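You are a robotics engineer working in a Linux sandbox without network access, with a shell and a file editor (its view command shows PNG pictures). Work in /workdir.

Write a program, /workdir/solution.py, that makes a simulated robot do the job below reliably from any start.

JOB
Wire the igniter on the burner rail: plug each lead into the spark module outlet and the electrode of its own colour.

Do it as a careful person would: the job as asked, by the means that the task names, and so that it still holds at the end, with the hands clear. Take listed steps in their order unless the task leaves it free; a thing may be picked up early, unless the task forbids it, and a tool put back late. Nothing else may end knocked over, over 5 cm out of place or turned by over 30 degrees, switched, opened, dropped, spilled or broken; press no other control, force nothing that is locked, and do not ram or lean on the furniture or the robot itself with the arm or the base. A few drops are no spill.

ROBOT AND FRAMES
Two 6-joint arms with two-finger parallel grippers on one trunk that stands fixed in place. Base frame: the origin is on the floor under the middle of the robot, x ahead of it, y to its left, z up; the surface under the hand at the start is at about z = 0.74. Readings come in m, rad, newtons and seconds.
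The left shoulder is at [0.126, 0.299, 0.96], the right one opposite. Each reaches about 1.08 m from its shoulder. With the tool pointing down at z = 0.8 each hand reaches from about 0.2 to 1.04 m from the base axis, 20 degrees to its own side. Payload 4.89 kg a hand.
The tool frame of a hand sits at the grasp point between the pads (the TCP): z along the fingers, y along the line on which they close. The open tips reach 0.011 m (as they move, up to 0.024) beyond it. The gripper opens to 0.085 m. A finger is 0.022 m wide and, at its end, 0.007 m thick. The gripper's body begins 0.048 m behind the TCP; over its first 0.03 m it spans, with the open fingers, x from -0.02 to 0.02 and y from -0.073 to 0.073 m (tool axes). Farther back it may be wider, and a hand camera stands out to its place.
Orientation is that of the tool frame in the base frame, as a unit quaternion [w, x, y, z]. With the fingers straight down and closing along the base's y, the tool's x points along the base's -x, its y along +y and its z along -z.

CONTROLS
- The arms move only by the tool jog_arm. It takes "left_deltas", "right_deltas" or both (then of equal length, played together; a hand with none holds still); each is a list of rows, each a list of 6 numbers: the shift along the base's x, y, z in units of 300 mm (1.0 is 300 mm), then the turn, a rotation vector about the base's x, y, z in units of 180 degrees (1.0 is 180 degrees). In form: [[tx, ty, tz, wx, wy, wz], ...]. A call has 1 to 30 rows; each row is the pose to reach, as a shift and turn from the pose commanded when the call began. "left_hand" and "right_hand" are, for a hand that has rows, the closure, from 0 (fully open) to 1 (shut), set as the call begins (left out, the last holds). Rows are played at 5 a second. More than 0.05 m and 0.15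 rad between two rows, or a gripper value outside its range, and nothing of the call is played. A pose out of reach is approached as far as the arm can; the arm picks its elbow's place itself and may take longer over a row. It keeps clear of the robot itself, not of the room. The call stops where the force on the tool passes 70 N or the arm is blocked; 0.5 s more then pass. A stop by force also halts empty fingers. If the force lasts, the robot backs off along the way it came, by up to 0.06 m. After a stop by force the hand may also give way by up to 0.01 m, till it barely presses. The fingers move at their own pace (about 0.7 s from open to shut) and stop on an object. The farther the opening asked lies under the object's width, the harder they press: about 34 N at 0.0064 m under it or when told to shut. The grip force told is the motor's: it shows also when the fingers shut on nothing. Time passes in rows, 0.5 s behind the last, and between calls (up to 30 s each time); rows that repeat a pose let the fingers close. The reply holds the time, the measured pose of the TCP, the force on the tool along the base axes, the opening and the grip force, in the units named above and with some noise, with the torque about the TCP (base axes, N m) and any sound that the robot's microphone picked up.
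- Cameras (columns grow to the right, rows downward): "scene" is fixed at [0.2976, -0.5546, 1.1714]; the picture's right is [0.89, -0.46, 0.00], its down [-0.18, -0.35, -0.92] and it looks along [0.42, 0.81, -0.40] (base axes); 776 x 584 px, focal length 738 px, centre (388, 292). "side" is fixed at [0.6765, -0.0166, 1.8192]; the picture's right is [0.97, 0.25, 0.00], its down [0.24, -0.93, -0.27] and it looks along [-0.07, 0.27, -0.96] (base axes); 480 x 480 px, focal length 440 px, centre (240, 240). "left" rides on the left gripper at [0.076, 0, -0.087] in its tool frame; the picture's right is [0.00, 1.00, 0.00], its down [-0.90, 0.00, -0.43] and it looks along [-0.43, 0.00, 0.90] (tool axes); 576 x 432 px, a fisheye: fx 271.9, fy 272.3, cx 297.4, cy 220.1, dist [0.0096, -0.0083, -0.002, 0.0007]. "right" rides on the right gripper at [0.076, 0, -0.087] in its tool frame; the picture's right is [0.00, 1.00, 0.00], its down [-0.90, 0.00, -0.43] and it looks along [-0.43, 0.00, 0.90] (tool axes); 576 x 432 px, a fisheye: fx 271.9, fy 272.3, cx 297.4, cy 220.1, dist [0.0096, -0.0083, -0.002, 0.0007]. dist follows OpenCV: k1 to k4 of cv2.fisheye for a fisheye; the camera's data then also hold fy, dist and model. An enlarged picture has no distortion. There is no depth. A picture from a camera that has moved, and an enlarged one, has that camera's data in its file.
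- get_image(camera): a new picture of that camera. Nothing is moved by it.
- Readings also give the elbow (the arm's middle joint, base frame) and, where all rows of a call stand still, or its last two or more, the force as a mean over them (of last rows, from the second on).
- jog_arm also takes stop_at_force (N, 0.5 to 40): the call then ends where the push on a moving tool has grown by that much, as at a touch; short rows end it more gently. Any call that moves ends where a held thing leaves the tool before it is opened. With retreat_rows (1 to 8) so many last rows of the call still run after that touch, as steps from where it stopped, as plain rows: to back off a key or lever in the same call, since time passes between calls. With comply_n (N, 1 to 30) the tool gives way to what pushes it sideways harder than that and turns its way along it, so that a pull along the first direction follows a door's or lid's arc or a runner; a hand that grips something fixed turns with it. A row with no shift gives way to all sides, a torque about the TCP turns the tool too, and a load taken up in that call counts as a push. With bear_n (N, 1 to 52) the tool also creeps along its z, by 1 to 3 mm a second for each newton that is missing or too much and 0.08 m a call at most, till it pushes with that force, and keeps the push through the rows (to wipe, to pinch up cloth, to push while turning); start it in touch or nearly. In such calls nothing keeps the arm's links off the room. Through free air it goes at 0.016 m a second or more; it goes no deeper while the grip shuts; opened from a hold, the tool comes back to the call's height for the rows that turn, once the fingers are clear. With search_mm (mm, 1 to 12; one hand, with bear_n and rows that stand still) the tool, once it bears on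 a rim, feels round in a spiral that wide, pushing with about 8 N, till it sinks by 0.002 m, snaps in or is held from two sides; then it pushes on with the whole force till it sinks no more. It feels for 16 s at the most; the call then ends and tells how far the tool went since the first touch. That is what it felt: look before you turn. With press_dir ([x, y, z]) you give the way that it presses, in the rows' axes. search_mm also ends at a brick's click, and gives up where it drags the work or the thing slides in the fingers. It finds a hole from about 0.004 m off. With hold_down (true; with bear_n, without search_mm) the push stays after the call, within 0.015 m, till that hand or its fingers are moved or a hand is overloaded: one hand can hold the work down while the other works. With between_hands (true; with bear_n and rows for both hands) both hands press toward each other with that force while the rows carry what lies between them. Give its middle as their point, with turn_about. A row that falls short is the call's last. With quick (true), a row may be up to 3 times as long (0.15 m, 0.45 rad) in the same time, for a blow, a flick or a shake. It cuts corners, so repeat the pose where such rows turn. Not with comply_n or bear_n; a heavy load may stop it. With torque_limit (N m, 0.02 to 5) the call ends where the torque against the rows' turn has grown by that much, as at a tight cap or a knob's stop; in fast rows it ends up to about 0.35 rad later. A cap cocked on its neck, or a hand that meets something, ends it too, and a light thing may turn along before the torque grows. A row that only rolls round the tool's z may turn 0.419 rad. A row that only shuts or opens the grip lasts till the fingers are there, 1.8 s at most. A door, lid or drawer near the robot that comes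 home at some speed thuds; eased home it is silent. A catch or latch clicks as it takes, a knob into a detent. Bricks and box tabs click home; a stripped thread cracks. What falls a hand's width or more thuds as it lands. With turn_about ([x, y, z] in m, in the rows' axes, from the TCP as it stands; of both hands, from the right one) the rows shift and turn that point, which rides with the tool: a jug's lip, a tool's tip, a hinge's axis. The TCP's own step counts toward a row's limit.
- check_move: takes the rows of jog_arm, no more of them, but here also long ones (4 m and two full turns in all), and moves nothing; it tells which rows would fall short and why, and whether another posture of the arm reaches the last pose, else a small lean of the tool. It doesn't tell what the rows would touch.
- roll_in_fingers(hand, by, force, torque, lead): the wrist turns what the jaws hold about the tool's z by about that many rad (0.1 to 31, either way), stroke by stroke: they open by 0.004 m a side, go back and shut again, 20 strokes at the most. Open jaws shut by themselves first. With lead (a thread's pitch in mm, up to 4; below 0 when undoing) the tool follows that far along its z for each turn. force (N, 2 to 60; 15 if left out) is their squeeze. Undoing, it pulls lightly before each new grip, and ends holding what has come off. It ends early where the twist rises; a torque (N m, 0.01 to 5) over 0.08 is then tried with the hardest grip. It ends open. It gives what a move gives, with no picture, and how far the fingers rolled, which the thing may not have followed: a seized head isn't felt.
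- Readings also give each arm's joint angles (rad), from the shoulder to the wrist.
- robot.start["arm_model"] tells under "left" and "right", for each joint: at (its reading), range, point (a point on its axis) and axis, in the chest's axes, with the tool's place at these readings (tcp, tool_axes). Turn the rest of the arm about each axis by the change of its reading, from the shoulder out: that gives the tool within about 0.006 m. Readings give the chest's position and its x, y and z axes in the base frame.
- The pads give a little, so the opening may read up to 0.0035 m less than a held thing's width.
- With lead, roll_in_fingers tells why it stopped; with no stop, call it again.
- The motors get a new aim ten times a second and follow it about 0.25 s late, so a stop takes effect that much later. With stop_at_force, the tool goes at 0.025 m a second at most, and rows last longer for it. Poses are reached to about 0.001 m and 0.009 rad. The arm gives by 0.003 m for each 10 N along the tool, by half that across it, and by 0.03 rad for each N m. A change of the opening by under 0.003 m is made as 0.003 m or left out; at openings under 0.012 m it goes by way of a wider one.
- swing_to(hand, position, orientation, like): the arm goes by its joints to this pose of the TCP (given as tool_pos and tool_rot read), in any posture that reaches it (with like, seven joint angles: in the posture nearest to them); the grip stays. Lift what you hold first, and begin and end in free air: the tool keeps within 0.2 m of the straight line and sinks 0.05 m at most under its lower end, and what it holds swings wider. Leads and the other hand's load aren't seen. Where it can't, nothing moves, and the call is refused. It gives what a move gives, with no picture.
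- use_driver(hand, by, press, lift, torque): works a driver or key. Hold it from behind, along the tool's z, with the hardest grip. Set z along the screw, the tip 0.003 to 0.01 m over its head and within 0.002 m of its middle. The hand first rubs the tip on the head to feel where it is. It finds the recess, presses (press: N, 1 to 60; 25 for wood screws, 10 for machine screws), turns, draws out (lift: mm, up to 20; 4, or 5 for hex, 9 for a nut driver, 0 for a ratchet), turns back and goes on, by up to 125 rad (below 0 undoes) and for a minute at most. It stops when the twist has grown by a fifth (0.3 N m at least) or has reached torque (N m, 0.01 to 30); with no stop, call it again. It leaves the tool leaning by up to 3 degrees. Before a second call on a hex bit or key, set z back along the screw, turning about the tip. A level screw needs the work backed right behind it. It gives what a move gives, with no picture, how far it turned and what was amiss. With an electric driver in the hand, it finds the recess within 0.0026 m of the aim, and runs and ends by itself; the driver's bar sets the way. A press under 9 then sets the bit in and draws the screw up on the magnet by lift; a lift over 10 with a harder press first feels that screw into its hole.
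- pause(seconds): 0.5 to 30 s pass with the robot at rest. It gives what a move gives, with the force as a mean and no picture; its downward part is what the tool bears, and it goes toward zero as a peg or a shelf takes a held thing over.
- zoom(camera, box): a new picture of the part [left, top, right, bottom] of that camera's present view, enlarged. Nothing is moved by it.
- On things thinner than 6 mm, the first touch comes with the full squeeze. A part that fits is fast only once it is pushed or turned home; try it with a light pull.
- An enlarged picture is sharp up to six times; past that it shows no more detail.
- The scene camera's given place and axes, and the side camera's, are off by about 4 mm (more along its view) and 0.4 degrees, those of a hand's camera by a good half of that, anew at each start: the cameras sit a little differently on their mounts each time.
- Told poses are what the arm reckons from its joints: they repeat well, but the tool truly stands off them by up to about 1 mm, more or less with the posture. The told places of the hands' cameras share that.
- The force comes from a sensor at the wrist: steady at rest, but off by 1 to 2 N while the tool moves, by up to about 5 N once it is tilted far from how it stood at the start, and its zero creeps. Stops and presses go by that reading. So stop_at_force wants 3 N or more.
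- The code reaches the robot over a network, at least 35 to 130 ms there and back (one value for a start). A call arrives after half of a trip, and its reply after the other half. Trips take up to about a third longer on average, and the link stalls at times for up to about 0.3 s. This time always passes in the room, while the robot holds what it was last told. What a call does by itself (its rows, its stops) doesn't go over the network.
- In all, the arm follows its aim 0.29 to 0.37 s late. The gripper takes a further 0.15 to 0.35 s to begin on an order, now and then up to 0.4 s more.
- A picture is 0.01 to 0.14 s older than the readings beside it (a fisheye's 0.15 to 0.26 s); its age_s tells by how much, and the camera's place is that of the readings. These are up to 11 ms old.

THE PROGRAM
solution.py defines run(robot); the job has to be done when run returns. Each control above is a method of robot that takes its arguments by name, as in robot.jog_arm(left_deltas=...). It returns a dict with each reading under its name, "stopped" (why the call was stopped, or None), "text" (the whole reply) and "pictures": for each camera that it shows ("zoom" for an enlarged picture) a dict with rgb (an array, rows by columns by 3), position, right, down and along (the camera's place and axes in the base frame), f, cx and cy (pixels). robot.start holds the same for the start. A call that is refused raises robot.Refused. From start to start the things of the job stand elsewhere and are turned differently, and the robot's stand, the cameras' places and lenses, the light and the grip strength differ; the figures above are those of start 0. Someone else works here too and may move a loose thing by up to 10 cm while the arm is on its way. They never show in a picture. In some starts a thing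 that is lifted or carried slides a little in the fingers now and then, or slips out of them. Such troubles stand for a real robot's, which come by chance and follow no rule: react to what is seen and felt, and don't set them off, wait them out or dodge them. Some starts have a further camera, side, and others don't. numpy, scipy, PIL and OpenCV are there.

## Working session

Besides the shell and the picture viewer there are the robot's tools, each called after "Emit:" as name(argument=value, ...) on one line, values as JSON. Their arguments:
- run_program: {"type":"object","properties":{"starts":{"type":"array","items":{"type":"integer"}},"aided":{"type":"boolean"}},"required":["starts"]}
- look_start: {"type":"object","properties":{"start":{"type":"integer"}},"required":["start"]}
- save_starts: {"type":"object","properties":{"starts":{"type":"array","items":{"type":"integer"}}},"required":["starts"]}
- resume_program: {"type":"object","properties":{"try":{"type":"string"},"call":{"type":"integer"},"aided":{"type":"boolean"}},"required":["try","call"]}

Start 0 reads:
clock: 0.0
left_tool_pos: [0.4922, 0.5022, 1.0114]
left_tool_rot: [-0.001, 0.0, 1.0, 0.0]
left_ft_force: [0.0, 0.0, 0.0]
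left_torque: [0.0, 0.0, 0.0]
left_finger_gap: 0.0851
left_grasp_force: 0.0
left_joint angles: [-0.497, -0.12, 0.0, 2.025, 1.904, 1.571, -0.497]
left_elbow: [0.018, 0.3891, 1.3821]
right_tool_pos: [0.5585, -0.0517, 1.0138]
right_tool_rot: [0.0, 0.0, 1.0, 0.0]
right_ft_force: [0.0, 0.0, 0.0]
right_torque: [0.0, 0.0, 0.0]
right_finger_gap: 0.0851
right_grasp_force: 0.0
right_joint angles: [0.419, 0.307, 0.0, 1.546, 1.854, 1.571, 0.419]
right_elbow: [0.174, -0.3611, 1.3652]
chest position: [0.0001, 0.0001, 0.9601]
chest axes: [[1.0, 0.0, 0.0], [0.0, 1.0, 0.0], [0.0, 0.0, 1.0]]
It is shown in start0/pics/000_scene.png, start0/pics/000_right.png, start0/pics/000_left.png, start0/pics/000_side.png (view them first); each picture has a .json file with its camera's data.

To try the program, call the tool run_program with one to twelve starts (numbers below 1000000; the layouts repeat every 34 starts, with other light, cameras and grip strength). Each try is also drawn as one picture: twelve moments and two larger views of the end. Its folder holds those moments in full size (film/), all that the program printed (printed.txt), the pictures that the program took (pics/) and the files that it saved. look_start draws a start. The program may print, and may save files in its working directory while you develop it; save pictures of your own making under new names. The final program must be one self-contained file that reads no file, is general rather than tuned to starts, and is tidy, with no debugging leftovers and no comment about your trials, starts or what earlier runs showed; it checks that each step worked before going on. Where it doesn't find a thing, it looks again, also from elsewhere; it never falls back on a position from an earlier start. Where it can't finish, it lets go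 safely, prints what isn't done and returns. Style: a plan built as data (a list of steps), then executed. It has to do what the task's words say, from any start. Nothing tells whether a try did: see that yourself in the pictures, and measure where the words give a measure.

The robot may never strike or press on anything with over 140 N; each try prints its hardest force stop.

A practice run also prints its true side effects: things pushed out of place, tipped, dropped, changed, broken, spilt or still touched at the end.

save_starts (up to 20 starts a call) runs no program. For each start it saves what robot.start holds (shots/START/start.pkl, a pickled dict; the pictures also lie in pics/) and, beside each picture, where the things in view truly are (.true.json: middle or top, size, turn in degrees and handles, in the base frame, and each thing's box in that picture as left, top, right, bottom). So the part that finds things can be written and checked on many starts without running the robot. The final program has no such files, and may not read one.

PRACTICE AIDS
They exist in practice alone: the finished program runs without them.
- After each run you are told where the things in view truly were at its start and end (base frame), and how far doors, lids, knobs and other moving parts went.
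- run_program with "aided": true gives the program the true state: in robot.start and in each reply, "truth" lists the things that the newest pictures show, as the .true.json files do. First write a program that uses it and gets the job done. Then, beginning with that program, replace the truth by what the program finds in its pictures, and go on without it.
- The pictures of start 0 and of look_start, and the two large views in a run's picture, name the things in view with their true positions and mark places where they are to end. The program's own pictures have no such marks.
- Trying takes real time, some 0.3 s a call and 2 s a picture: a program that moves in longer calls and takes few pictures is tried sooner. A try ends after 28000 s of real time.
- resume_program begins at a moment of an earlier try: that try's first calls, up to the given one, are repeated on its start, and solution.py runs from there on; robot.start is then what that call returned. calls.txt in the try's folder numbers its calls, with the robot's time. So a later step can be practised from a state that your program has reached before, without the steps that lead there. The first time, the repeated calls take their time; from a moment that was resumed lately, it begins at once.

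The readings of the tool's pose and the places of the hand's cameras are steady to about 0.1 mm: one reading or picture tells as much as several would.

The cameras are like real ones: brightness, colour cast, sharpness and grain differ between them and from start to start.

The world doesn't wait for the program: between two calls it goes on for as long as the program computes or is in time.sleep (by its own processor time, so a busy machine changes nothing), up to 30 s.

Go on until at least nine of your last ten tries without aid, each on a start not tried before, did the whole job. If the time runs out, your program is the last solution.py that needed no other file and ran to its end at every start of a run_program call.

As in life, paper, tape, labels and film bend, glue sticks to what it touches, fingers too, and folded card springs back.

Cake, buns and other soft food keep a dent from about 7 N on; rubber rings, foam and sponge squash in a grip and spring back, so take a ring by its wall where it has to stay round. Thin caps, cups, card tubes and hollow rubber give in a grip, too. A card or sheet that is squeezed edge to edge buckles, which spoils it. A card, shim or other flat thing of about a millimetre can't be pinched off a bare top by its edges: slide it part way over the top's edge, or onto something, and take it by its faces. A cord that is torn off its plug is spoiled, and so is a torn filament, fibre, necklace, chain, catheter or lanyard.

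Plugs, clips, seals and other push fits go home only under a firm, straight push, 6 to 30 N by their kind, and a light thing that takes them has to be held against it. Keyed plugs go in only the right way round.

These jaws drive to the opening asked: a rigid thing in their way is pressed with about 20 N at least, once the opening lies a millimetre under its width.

```bash
cd /workdir; ls -laR . | head -50; for f in start0/pics/*.json; do echo $f; cat $f; echo; done; nproc; free -g; python3 -c "import cv2, scipy, numpy; print(cv2.__version__, scipy.__version__, numpy.__version__)"
```

```text
.:
total 16
drwxr-xr-x  4 agent agent 4096 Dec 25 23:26 .
drwxr-xr-x 22 root  root  4096 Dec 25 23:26 ..
drwxr-xr-x  2 agent agent 4096 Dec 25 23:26 pics
drwxr-xr-x  3 agent agent 4096 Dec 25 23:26 start0

./pics:
total 8
drwxr-xr-x 2 agent agent 4096 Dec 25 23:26 .
drwxr-xr-x 4 agent agent 4096 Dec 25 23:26 ..

./start0:
total 12
drwxr-xr-x 3 agent agent 4096 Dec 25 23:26 .
drwxr-xr-x 4 agent agent 4096 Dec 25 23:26 ..
drwxr-xr-x 2 agent agent 4096 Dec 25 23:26 pics

./start0/pics:
total 1620
drwxr-xr-x 2 agent agent   4096 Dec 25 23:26 .
drwxr-xr-x 3 agent agent   4096 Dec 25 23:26 ..
-rw-r--r-- 1 agent agent    272 Jan  1  1970 000_left.json
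-rw-r--r-- 1 agent agent 294102 Jan  1  1970 000_left.png
-rw-r--r-- 1 agent agent    274 Jan  1  1970 000_right.json
-rw-r--r-- 1 agent agent 328166 Jan  1  1970 000_right.png
-rw-r--r-- 1 agent agent    197 Jan  1  1970 000_scene.json
-rw-r--r-- 1 agent agent 666020 Jan  1  1970 000_scene.png
-rw-r--r-- 1 agent agent    198 Jan  1  1970 000_side.json
-rw-r--r-- 1 agent agent 339399 Jan  1  1970 000_side.png
start0/pics/000_left.json
{"position": [0.4165, 0.5011, 1.099], "right": [-0.0004, 1.0, -0.0008], "down": [0.9033, 0.0007, 0.4291], "along": [0.4291, -0.0006, -0.9033], "f": 271.9, "cx": 297.4, "cy": 220.1, "fy": 272.3, "dist": [0.0096, -0.0083, -0.002, 0.0007], "model": "fisheye", "age_s": 0.187}
start0/pics/000_right.json
{"position": [0.4829, -0.0518, 1.1011], "right": [-0.0001, 1.0, -0.0012], "down": [0.9024, 0.0006, 0.4309], "along": [0.4309, -0.0009, -0.9024], "f": 271.9, "cx": 297.4, "cy": 220.1, "fy": 272.3, "dist": [0.0096, -0.0083, -0.002, 0.0007], "model": "fisheye", "age_s": 0.242}
start0/pics/000_scene.json
{"position": [0.2976, -0.5546, 1.1714], "right": [0.8869, -0.4619, 0.0], "down": [-0.1842, -0.3538, -0.917], "along": [0.4236, 0.8133, -0.3989], "f": 738.1, "cx": 388.0, "cy": 292.0, "age_s": 0.05}
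start0/pics/000_side.json
{"position": [0.6765, -0.0166, 1.8192], "right": [0.9672, 0.2539, 0.0], "down": [0.2441, -0.9301, -0.2745], "along": [-0.0697, 0.2655, -0.9616], "f": 440.3, "cx": 240.0, "cy": 240.0, "age_s": 0.044}
2
               total        used        free      shared  buff/cache   available
Mem:               3           0           3           0           0           3
Swap:              0           0           0
4.12.0 1.16.1 2.3.5
```

View /workdir/start0/pics/000_scene.png

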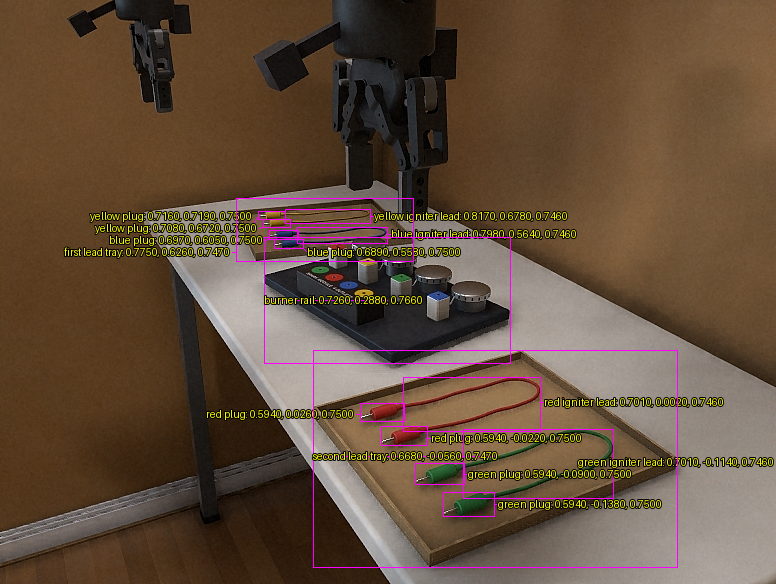

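View /workdir/start0/pics/000_right.png

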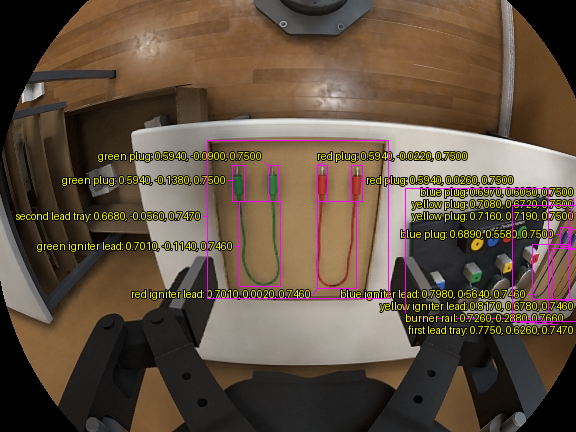

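View /workdir/start0/pics/000_left.png

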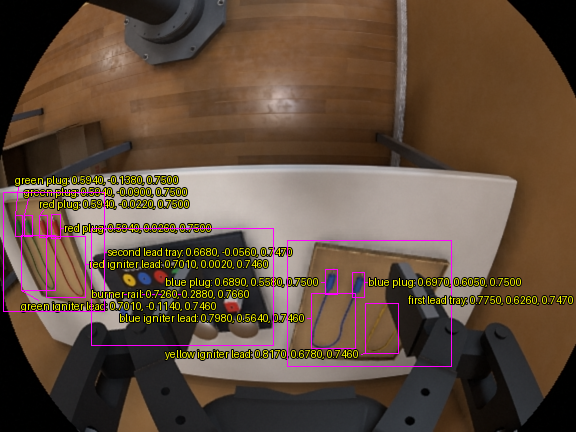

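View /workdir/start0/pics/000_side.png

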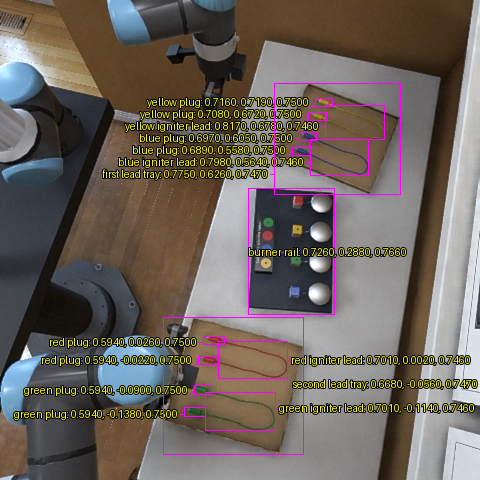

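Emit:
save_starts(starts=[0,1,2,3,4,5,6,7,8,9,10,11,12,13,14,15,16,17,18,19])

```text
shots/0: start.pkl, pics/000_scene.true.json, pics/000_right.true.json, pics/000_left.true.json, pics/000_side.true.json
shots/1: start.pkl, pics/000_scene.true.json, pics/000_right.true.json, pics/000_left.true.json, pics/000_side.true.json
shots/2: start.pkl, pics/000_scene.true.json, pics/000_right.true.json, pics/000_left.true.json, pics/000_side.true.json
shots/3: start.pkl, pics/000_scene.true.json, pics/000_right.true.json, pics/000_left.true.json, pics/000_side.true.json
shots/4: start.pkl, pics/000_scene.true.json, pics/000_right.true.json, pics/000_left.true.json, pics/000_side.true.json
shots/5: start.pkl, pics/000_scene.true.json, pics/000_right.true.json, pics/000_left.true.json, pics/000_side.true.json
shots/6: start.pkl, pics/000_scene.true.json, pics/000_right.true.json, pics/000_left.true.json, pics/000_side.true.json
shots/7: start.pkl, pics/000_scene.true.json, pics/000_right.true.json, pics/000_left.true.json, pics/000_side.true.json
shots/8: start.pkl, pics/000_scene.true.json, pics/000_right.true.json, pics/000_left.true.json, pics/000_side.true.json
shots/9: start.pkl, pics/000_scene.true.json, pics/000_right.true.json, pics/000_left.true.json, pics/000_side.true.json
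shots/10: start.pkl, pics/000_scene.true.json, pics/000_right.true.json, pics/000_left.true.json, pics/000_side.true.json
shots/11: start.pkl, pics/000_scene.true.json, pics/000_right.true.json, pics/000_left.true.json, pics/000_side.true.json
shots/12: start.pkl, pics/000_scene.true.json, pics/000_right.true.json, pics/000_left.true.json, pics/000_side.true.json
shots/13: start.pkl, pics/000_scene.true.json, pics/000_right.true.json, pics/000_left.true.json, pics/000_side.true.json
shots/14: start.pkl, pics/000_scene.true.json, pics/000_right.true.json, pics/000_left.true.json, pics/000_side.true.json
shots/15: start.pkl, pics/000_scene.true.json, pics/000_right.true.json, pics/000_left.true.json, pics/000_side.true.json
shots/16: start.pkl, pics/000_scene.true.json, pics/000_right.true.json, pics/000_left.true.json, pics/000_side.true.json
shots/17: start.pkl, pics/000_scene.true.json, pics/000_right.true.json, pics/000_left.true.json, pics/000_side.true.json
shots/18: start.pkl, pics/000_scene.true.json, pics/000_right.true.json, pics/000_left.true.json, pics/000_side.true.json
shots/19: start.pkl, pics/000_scene.true.json, pics/000_right.true.json, pics/000_left.true.json, pics/000_side.true.json
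```

Emit:
look_start(start=1)

```text
clock: 0.0
left_tool_pos: [0.3839, 0.5206, 1.0809]
left_tool_rot: [0.0, 0.0, 1.0, 0.0]
left_ft_force: [0.0, 0.0, 0.0]
left_torque: [0.0, 0.0, 0.0]
left_finger_gap: 0.0852
left_grasp_force: 0.1
left_joint angles: [-0.707, -0.438, 0.0, 2.065, 1.628, 1.571, -0.707]
left_elbow: [-0.072, 0.2979, 1.3451]
right_tool_pos: [0.3829, 0.0646, 1.0876]
right_tool_rot: [0.0, 0.0, 1.0, 0.001]
right_ft_force: [0.0, 0.0, 0.0]
right_torque: [0.0, 0.0, 0.0]
right_finger_gap: 0.0852
right_grasp_force: 0.1
right_joint angles: [0.75, 0.183, 0.0, 1.511, 1.696, 1.571, 0.75]
right_elbow: [0.1121, -0.362, 1.3781]
chest position: [-0.0, 0.0001, 0.9599]
chest axes: [[1.0, 0.0, 0.0], [0.0, 1.0, 0.0], [0.0, 0.0, 1.0]]
pictures: runs/002_start1/pics/000_scene.png, runs/002_start1/pics/000_right.png, runs/002_start1/pics/000_left.png, runs/002_start1/pics/000_side.png
```

Emit:
save_starts(starts=[20,21,22,23,24,25,26,27,28,29,30,31,32,33])

```text
shots/20: start.pkl, pics/000_scene.true.json, pics/000_right.true.json, pics/000_left.true.json, pics/000_side.true.json
shots/21: start.pkl, pics/000_scene.true.json, pics/000_right.true.json, pics/000_left.true.json, pics/000_side.true.json
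shots/22: start.pkl, pics/000_scene.true.json, pics/000_right.true.json, pics/000_left.true.json, pics/000_side.true.json
shots/23: start.pkl, pics/000_scene.true.json, pics/000_right.true.json, pics/000_left.true.json, pics/000_side.true.json
shots/24: start.pkl, pics/000_scene.true.json, pics/000_right.true.json, pics/000_left.true.json, pics/000_side.true.json
shots/25: start.pkl, pics/000_scene.true.json, pics/000_right.true.json, pics/000_left.true.json, pics/000_side.true.json
shots/26: start.pkl, pics/000_scene.true.json, pics/000_right.true.json, pics/000_left.true.json, pics/000_side.true.json
shots/27: start.pkl, pics/000_scene.true.json, pics/000_right.true.json, pics/000_left.true.json, pics/000_side.true.json
shots/28: start.pkl, pics/000_scene.true.json, pics/000_right.true.json, pics/000_left.true.json, pics/000_side.true.json
shots/29: start.pkl, pics/000_scene.true.json, pics/000_right.true.json, pics/000_left.true.json, pics/000_side.true.json
shots/30: start.pkl, pics/000_scene.true.json, pics/000_right.true.json, pics/000_left.true.json, pics/000_side.true.json
shots/31: start.pkl, pics/000_scene.true.json, pics/000_right.true.json, pics/000_left.true.json, pics/000_side.true.json
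shots/32: start.pkl, pics/000_scene.true.json, pics/000_right.true.json, pics/000_left.true.json, pics/000_side.true.json
shots/33: start.pkl, pics/000_scene.true.json, pics/000_right.true.json, pics/000_left.true.json, pics/000_side.true.json
```

```bash
cd /workdir; cat shots/0/pics/000_scene.true.json; echo; python3 -c "
import pickle
s=pickle.load(open('shots/0/start.pkl','rb'))
for k,v in s.items():
    if k=='pictures':
        for c,p in v.items(): print(c,{a:(b.shape if hasattr(b,'shape') and b.ndim>1 else b) for a,b in p.items()})
    else: print(k,repr(v))
"; ls shots/0/pics
```

```text
{"time_s": 0.0, "things": [{"name": "yellow igniter lead", "centre": [0.817, 0.678, 0.746], "corners": [[0.739, 0.715, 0.75], [0.731, 0.668, 0.75], [0.883, 0.651, 0.746], [0.886, 0.685, 0.746]], "top_z": 0.75, "box": [285, 209, 370, 223]}, {"name": "yellow plug", "centre": [0.716, 0.719, 0.75], "size": [0.013, 0.013, 0.05], "yaw": -100.0, "tilt": 90, "foot_top_z": [0.744, 0.757], "box": [258, 211, 285, 219]}, {"name": "yellow plug", "centre": [0.708, 0.672, 0.75], "size": [0.013, 0.013, 0.05], "yaw": -100.0, "tilt": 90, "foot_top_z": [0.744, 0.757], "box": [263, 219, 290, 227]}, {"name": "blue igniter lead", "centre": [0.798, 0.564, 0.746], "corners": [[0.72, 0.601, 0.75], [0.712, 0.554, 0.75], [0.859, 0.536, 0.746], [0.865, 0.57, 0.746]], "top_z": 0.75, "box": [297, 227, 387, 243]}, {"name": "blue plug", "centre": [0.697, 0.605, 0.75], "size": [0.013, 0.013, 0.05], "yaw": -100.0, "tilt": 90, "foot_top_z": [0.744, 0.757], "box": [269, 230, 298, 239]}, {"name": "blue plug", "centre": [0.689, 0.558, 0.75], "size": [0.013, 0.013, 0.05], "yaw": -100.0, "tilt": 90, "foot_top_z": [0.744, 0.757], "box": [274, 239, 303, 248]}, {"name": "red igniter lead", "centre": [0.701, 0.002, 0.746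], "corners": [[0.771, 0.018, 0.746], [0.617, 0.026, 0.75], [0.617, -0.022, 0.75], [0.769, -0.012, 0.746]], "top_z": 0.75, "box": [403, 377, 540, 431]}, {"name": "red plug", "centre": [0.594, 0.026, 0.75], "size": [0.013, 0.013, 0.05], "yaw": -90.0, "tilt": 90, "foot_top_z": [0.744, 0.757], "box": [360, 403, 404, 421]}, {"name": "red plug", "centre": [0.594, -0.022, 0.75], "size": [0.013, 0.013, 0.05], "yaw": -90.0, "tilt": 90, "foot_top_z": [0.744, 0.757], "box": [381, 426, 427, 445]}, {"name": "green igniter lead", "centre": [0.701, -0.114, 0.746], "corners": [[0.763, -0.094, 0.746], [0.617, -0.09, 0.75], [0.617, -0.138, 0.75], [0.768, -0.127, 0.746]], "top_z": 0.75, "box": [463, 429, 613, 498]}, {"name": "green plug", "centre": [0.594, -0.09, 0.75], "size": [0.013, 0.013, 0.05], "yaw": -90.0, "tilt": 90, "foot_top_z": [0.744, 0.757], "box": [415, 463, 464, 484]}, {"name": "green plug", "centre": [0.594, -0.138, 0.75], "size": [0.013, 0.013, 0.05], "yaw": -90.0, "tilt": 90, "foot_top_z": [0.744, 0.757], "box": [443, 492, 494, 516]}, {"name": "second lead tray", "centre": [0.668, -0.056, 0.747], "size": [0.24, 0.27, 0.014], "yaw": -90.0, "tilt": 0, "foot_top_z": [0.74, 0.754], "box": [313, 350, 677, 567]}, {"name": "burner rail", "centre": [0.726, 0.288, 0.766], "size": [0.31, 0.2, 0.052], "yaw": -80.0, "tilt": 0, "foot_top_z": [0.74, 0.792], "box": [264, 237, 510, 363]}, {"name": "first lead tray", "centre": [0.775, 0.626, 0.747], "size": [0.24, 0.27, 0.014], "yaw": -100.0, "tilt": 0, "foot_top_z": [0.74, 0.754], "box": [236, 198, 413, 261]}]}
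stopped None
text 'clock: 0.0\nleft_tool_pos: [0.4922, 0.5022, 1.0114]\nleft_tool_rot: [-0.001, 0.0, 1.0, 0.0]\nleft_ft_force: [0.0, 0.0, 0.0]\nleft_torque: [0.0, 0.0, 0.0]\nleft_finger_gap: 0.0851\nleft_grasp_force: 0.0\nleft_joint angles: [-0.497, -0.12, 0.0, 2.025, 1.904, 1.571, -0.497]\nleft_elbow: [0.018, 0.3891, 1.3821]\nright_tool_pos: [0.5585, -0.0517, 1.0138]\nright_tool_rot: [0.0, 0.0, 1.0, 0.0]\nright_ft_force: [0.0, 0.0, 0.0]\nright_torque: [0.0, 0.0, 0.0]\nright_finger_gap: 0.0851\nright_grasp_force: 0.0\nright_joint angles: [0.419, 0.307, 0.0, 1.546, 1.854, 1.571, 0.419]\nright_elbow: [0.174, -0.3611, 1.3652]\nchest position: [0.0001, 0.0001, 0.9601]\nchest axes: [[1.0, 0.0, 0.0], [0.0, 1.0, 0.0], [0.0, 0.0, 1.0]]'
clock 0.0
left_tool_pos [0.4922, 0.5022, 1.0114]
left_tool_rot [-0.001, 0.0, 1.0, 0.0]
left_ft_force [0.0, 0.0, 0.0]
left_torque [0.0, 0.0, 0.0]
left_finger_gap 0.0851
left_grasp_force 0.0
left_joint angles [-0.497, -0.12, 0.0, 2.025, 1.904, 1.571, -0.497]
left_elbow [0.018, 0.3891, 1.3821]
right_tool_pos [0.5585, -0.0517, 1.0138]
right_tool_rot [0.0, 0.0, 1.0, 0.0]
right_ft_force [0.0, 0.0, 0.0]
right_torque [0.0, 0.0, 0.0]
right_finger_gap 0.0851
right_grasp_force 0.0
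right_joint angles [0.419, 0.307, 0.0, 1.546, 1.854, 1.571, 0.419]
right_elbow [0.174, -0.3611, 1.3652]
chest position [0.0001, 0.0001, 0.9601]
chest axes [[1.0, 0.0, 0.0], [0.0, 1.0, 0.0], [0.0, 0.0, 1.0]]
scene {'position': array([ 0.2976, -0.5546,  1.1714]), 'right': array([ 0.8869, -0.4619,  0.    ]), 'down': array([-0.1842, -0.3538, -0.917 ]), 'along': array([ 0.4236,  0.8133, -0.3989]), 'f': 738.1, 'cx': 388.0, 'cy': 292.0, 'age_s': 0.05, 'rgb': (584, 776, 3)}
right {'position': array([ 0.4829, -0.0518,  1.1011]), 'right': array([-1.0e-04,  1.0e+00, -1.2e-03]), 'down': array([9.024e-01, 6.000e-04, 4.309e-01]), 'along': array([ 4.309e-01, -9.000e-04, -9.024e-01]), 'f': 271.9, 'cx': 297.4, 'cy': 220.1, 'fy': 272.3, 'dist': array([ 0.0096, -0.0083, -0.002 ,  0.0007]), 'model': 'fisheye', 'age_s': 0.242, 'rgb': (432, 576, 3)}
left {'position': array([0.4165, 0.5011, 1.099 ]), 'right': array([-4.e-04,  1.e+00, -8.e-04]), 'down': array([9.033e-01, 7.000e-04, 4.291e-01]), 'along': array([ 4.291e-01, -6.000e-04, -9.033e-01]), 'f': 271.9, 'cx': 297.4, 'cy': 220.1, 'fy': 272.3, 'dist': array([ 0.0096, -0.0083, -0.002 ,  0.0007]), 'model': 'fisheye', 'age_s': 0.187, 'rgb': (432, 576, 3)}
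side {'position': array([ 0.6765, -0.0166,  1.8192]), 'right': array([0.9672, 0.2539, 0.    ]), 'down': array([ 0.2441, -0.9301, -0.2745]), 'along': array([-0.0697,  0.2655, -0.9616]), 'f': 440.3, 'cx': 240.0, 'cy': 240.0, 'age_s': 0.044, 'rgb': (480, 480, 3)}
arm_model {'left': {'at': [-0.4969, -0.12095, 0.0, 2.02511, 1.90328, 1.57149, -0.4969], 'range': [[-2.96706, 2.96706], [-1.65806, 1.95477], [0.0, 0.0], [0.03491, 2.86234], [-1.15192, 4.76475], [-2.96706, 2.96706], [-3.05433, 3.05433]], 'point': [[0.06, 0.42, 0.0], [0.1258, 0.2987, 0.0], [0.1258, 0.2987, 0.0], [0.0182, 0.3894, 0.4219], [0.3439, 0.566, 0.2936], [0.4044, 0.4543, 0.2936], [0.4922, 0.502, 0.1935]], 'axis': [[0.0, 0.0, -1.0], [-0.4767, 0.879, 0.0], [0.0, 0.0, 0.0], [-0.4767, 0.879, 0.0], [0.4767, -0.879, 0.0], [0.879, 0.4767, -0.0009], [0.0011, -0.0002, 1.0]], 'slides': [False, False, False, False, False, False, False], 'tcp': [0.492, 0.5021, 0.0515], 'tool_axes': [[-1.0, -0.0001, 0.0011], [-0.0001, 1.0, 0.0002], [-0.0011, 0.0002, -1.0]]}, 'right': {'at': [0.41853, 0.30683, 0.0, 1.54636, 1.85389, 1.57115, 0.4187], 'range': [[-2.96706, 2.96706], [-1.65806, 1.95477], [0.0, 0.0], [0.03491, 2.86234], [-1.15192, 4.76475], [-2.96706, 2.96706], [-3.05433, 3.05433]], 'point': [[0.06, -0.42, 0.0], [0.0039, -0.2939, 0.0], [0.0039, -0.2939, 0.0], [0.1745, -0.3614, 0.4051], [0.5184, -0.2084, 0.2959], [0.4668, -0.0923, 0.2959], [0.5583, -0.0517, 0.196]], 'axis': [[0.0, 0.0, 1.0], [-0.4065, 0.9137, 0.0], [0.0, 0.0, 0.0], [-0.4065, 0.9137, 0.0], [0.4065, -0.9137, 0.0], [-0.9137, -0.4065, -0.0008], [0.0008, 0.0, -1.0]], 'slides': [False, False, False, False, False, False, False], 'tcp': [0.5584, -0.0517, 0.0539], 'tool_axes': [[-1.0, 0.0001, -0.0008], [0.0001, 1.0, 0.0], [0.0008, 0.0, -1.0]]}}
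000_left.json
000_left.png
000_left.true.json
000_right.json
000_right.png
000_right.true.json
000_scene.json
000_scene.png
000_scene.true.json
000_side.json
000_side.png
000_side.true.json
```

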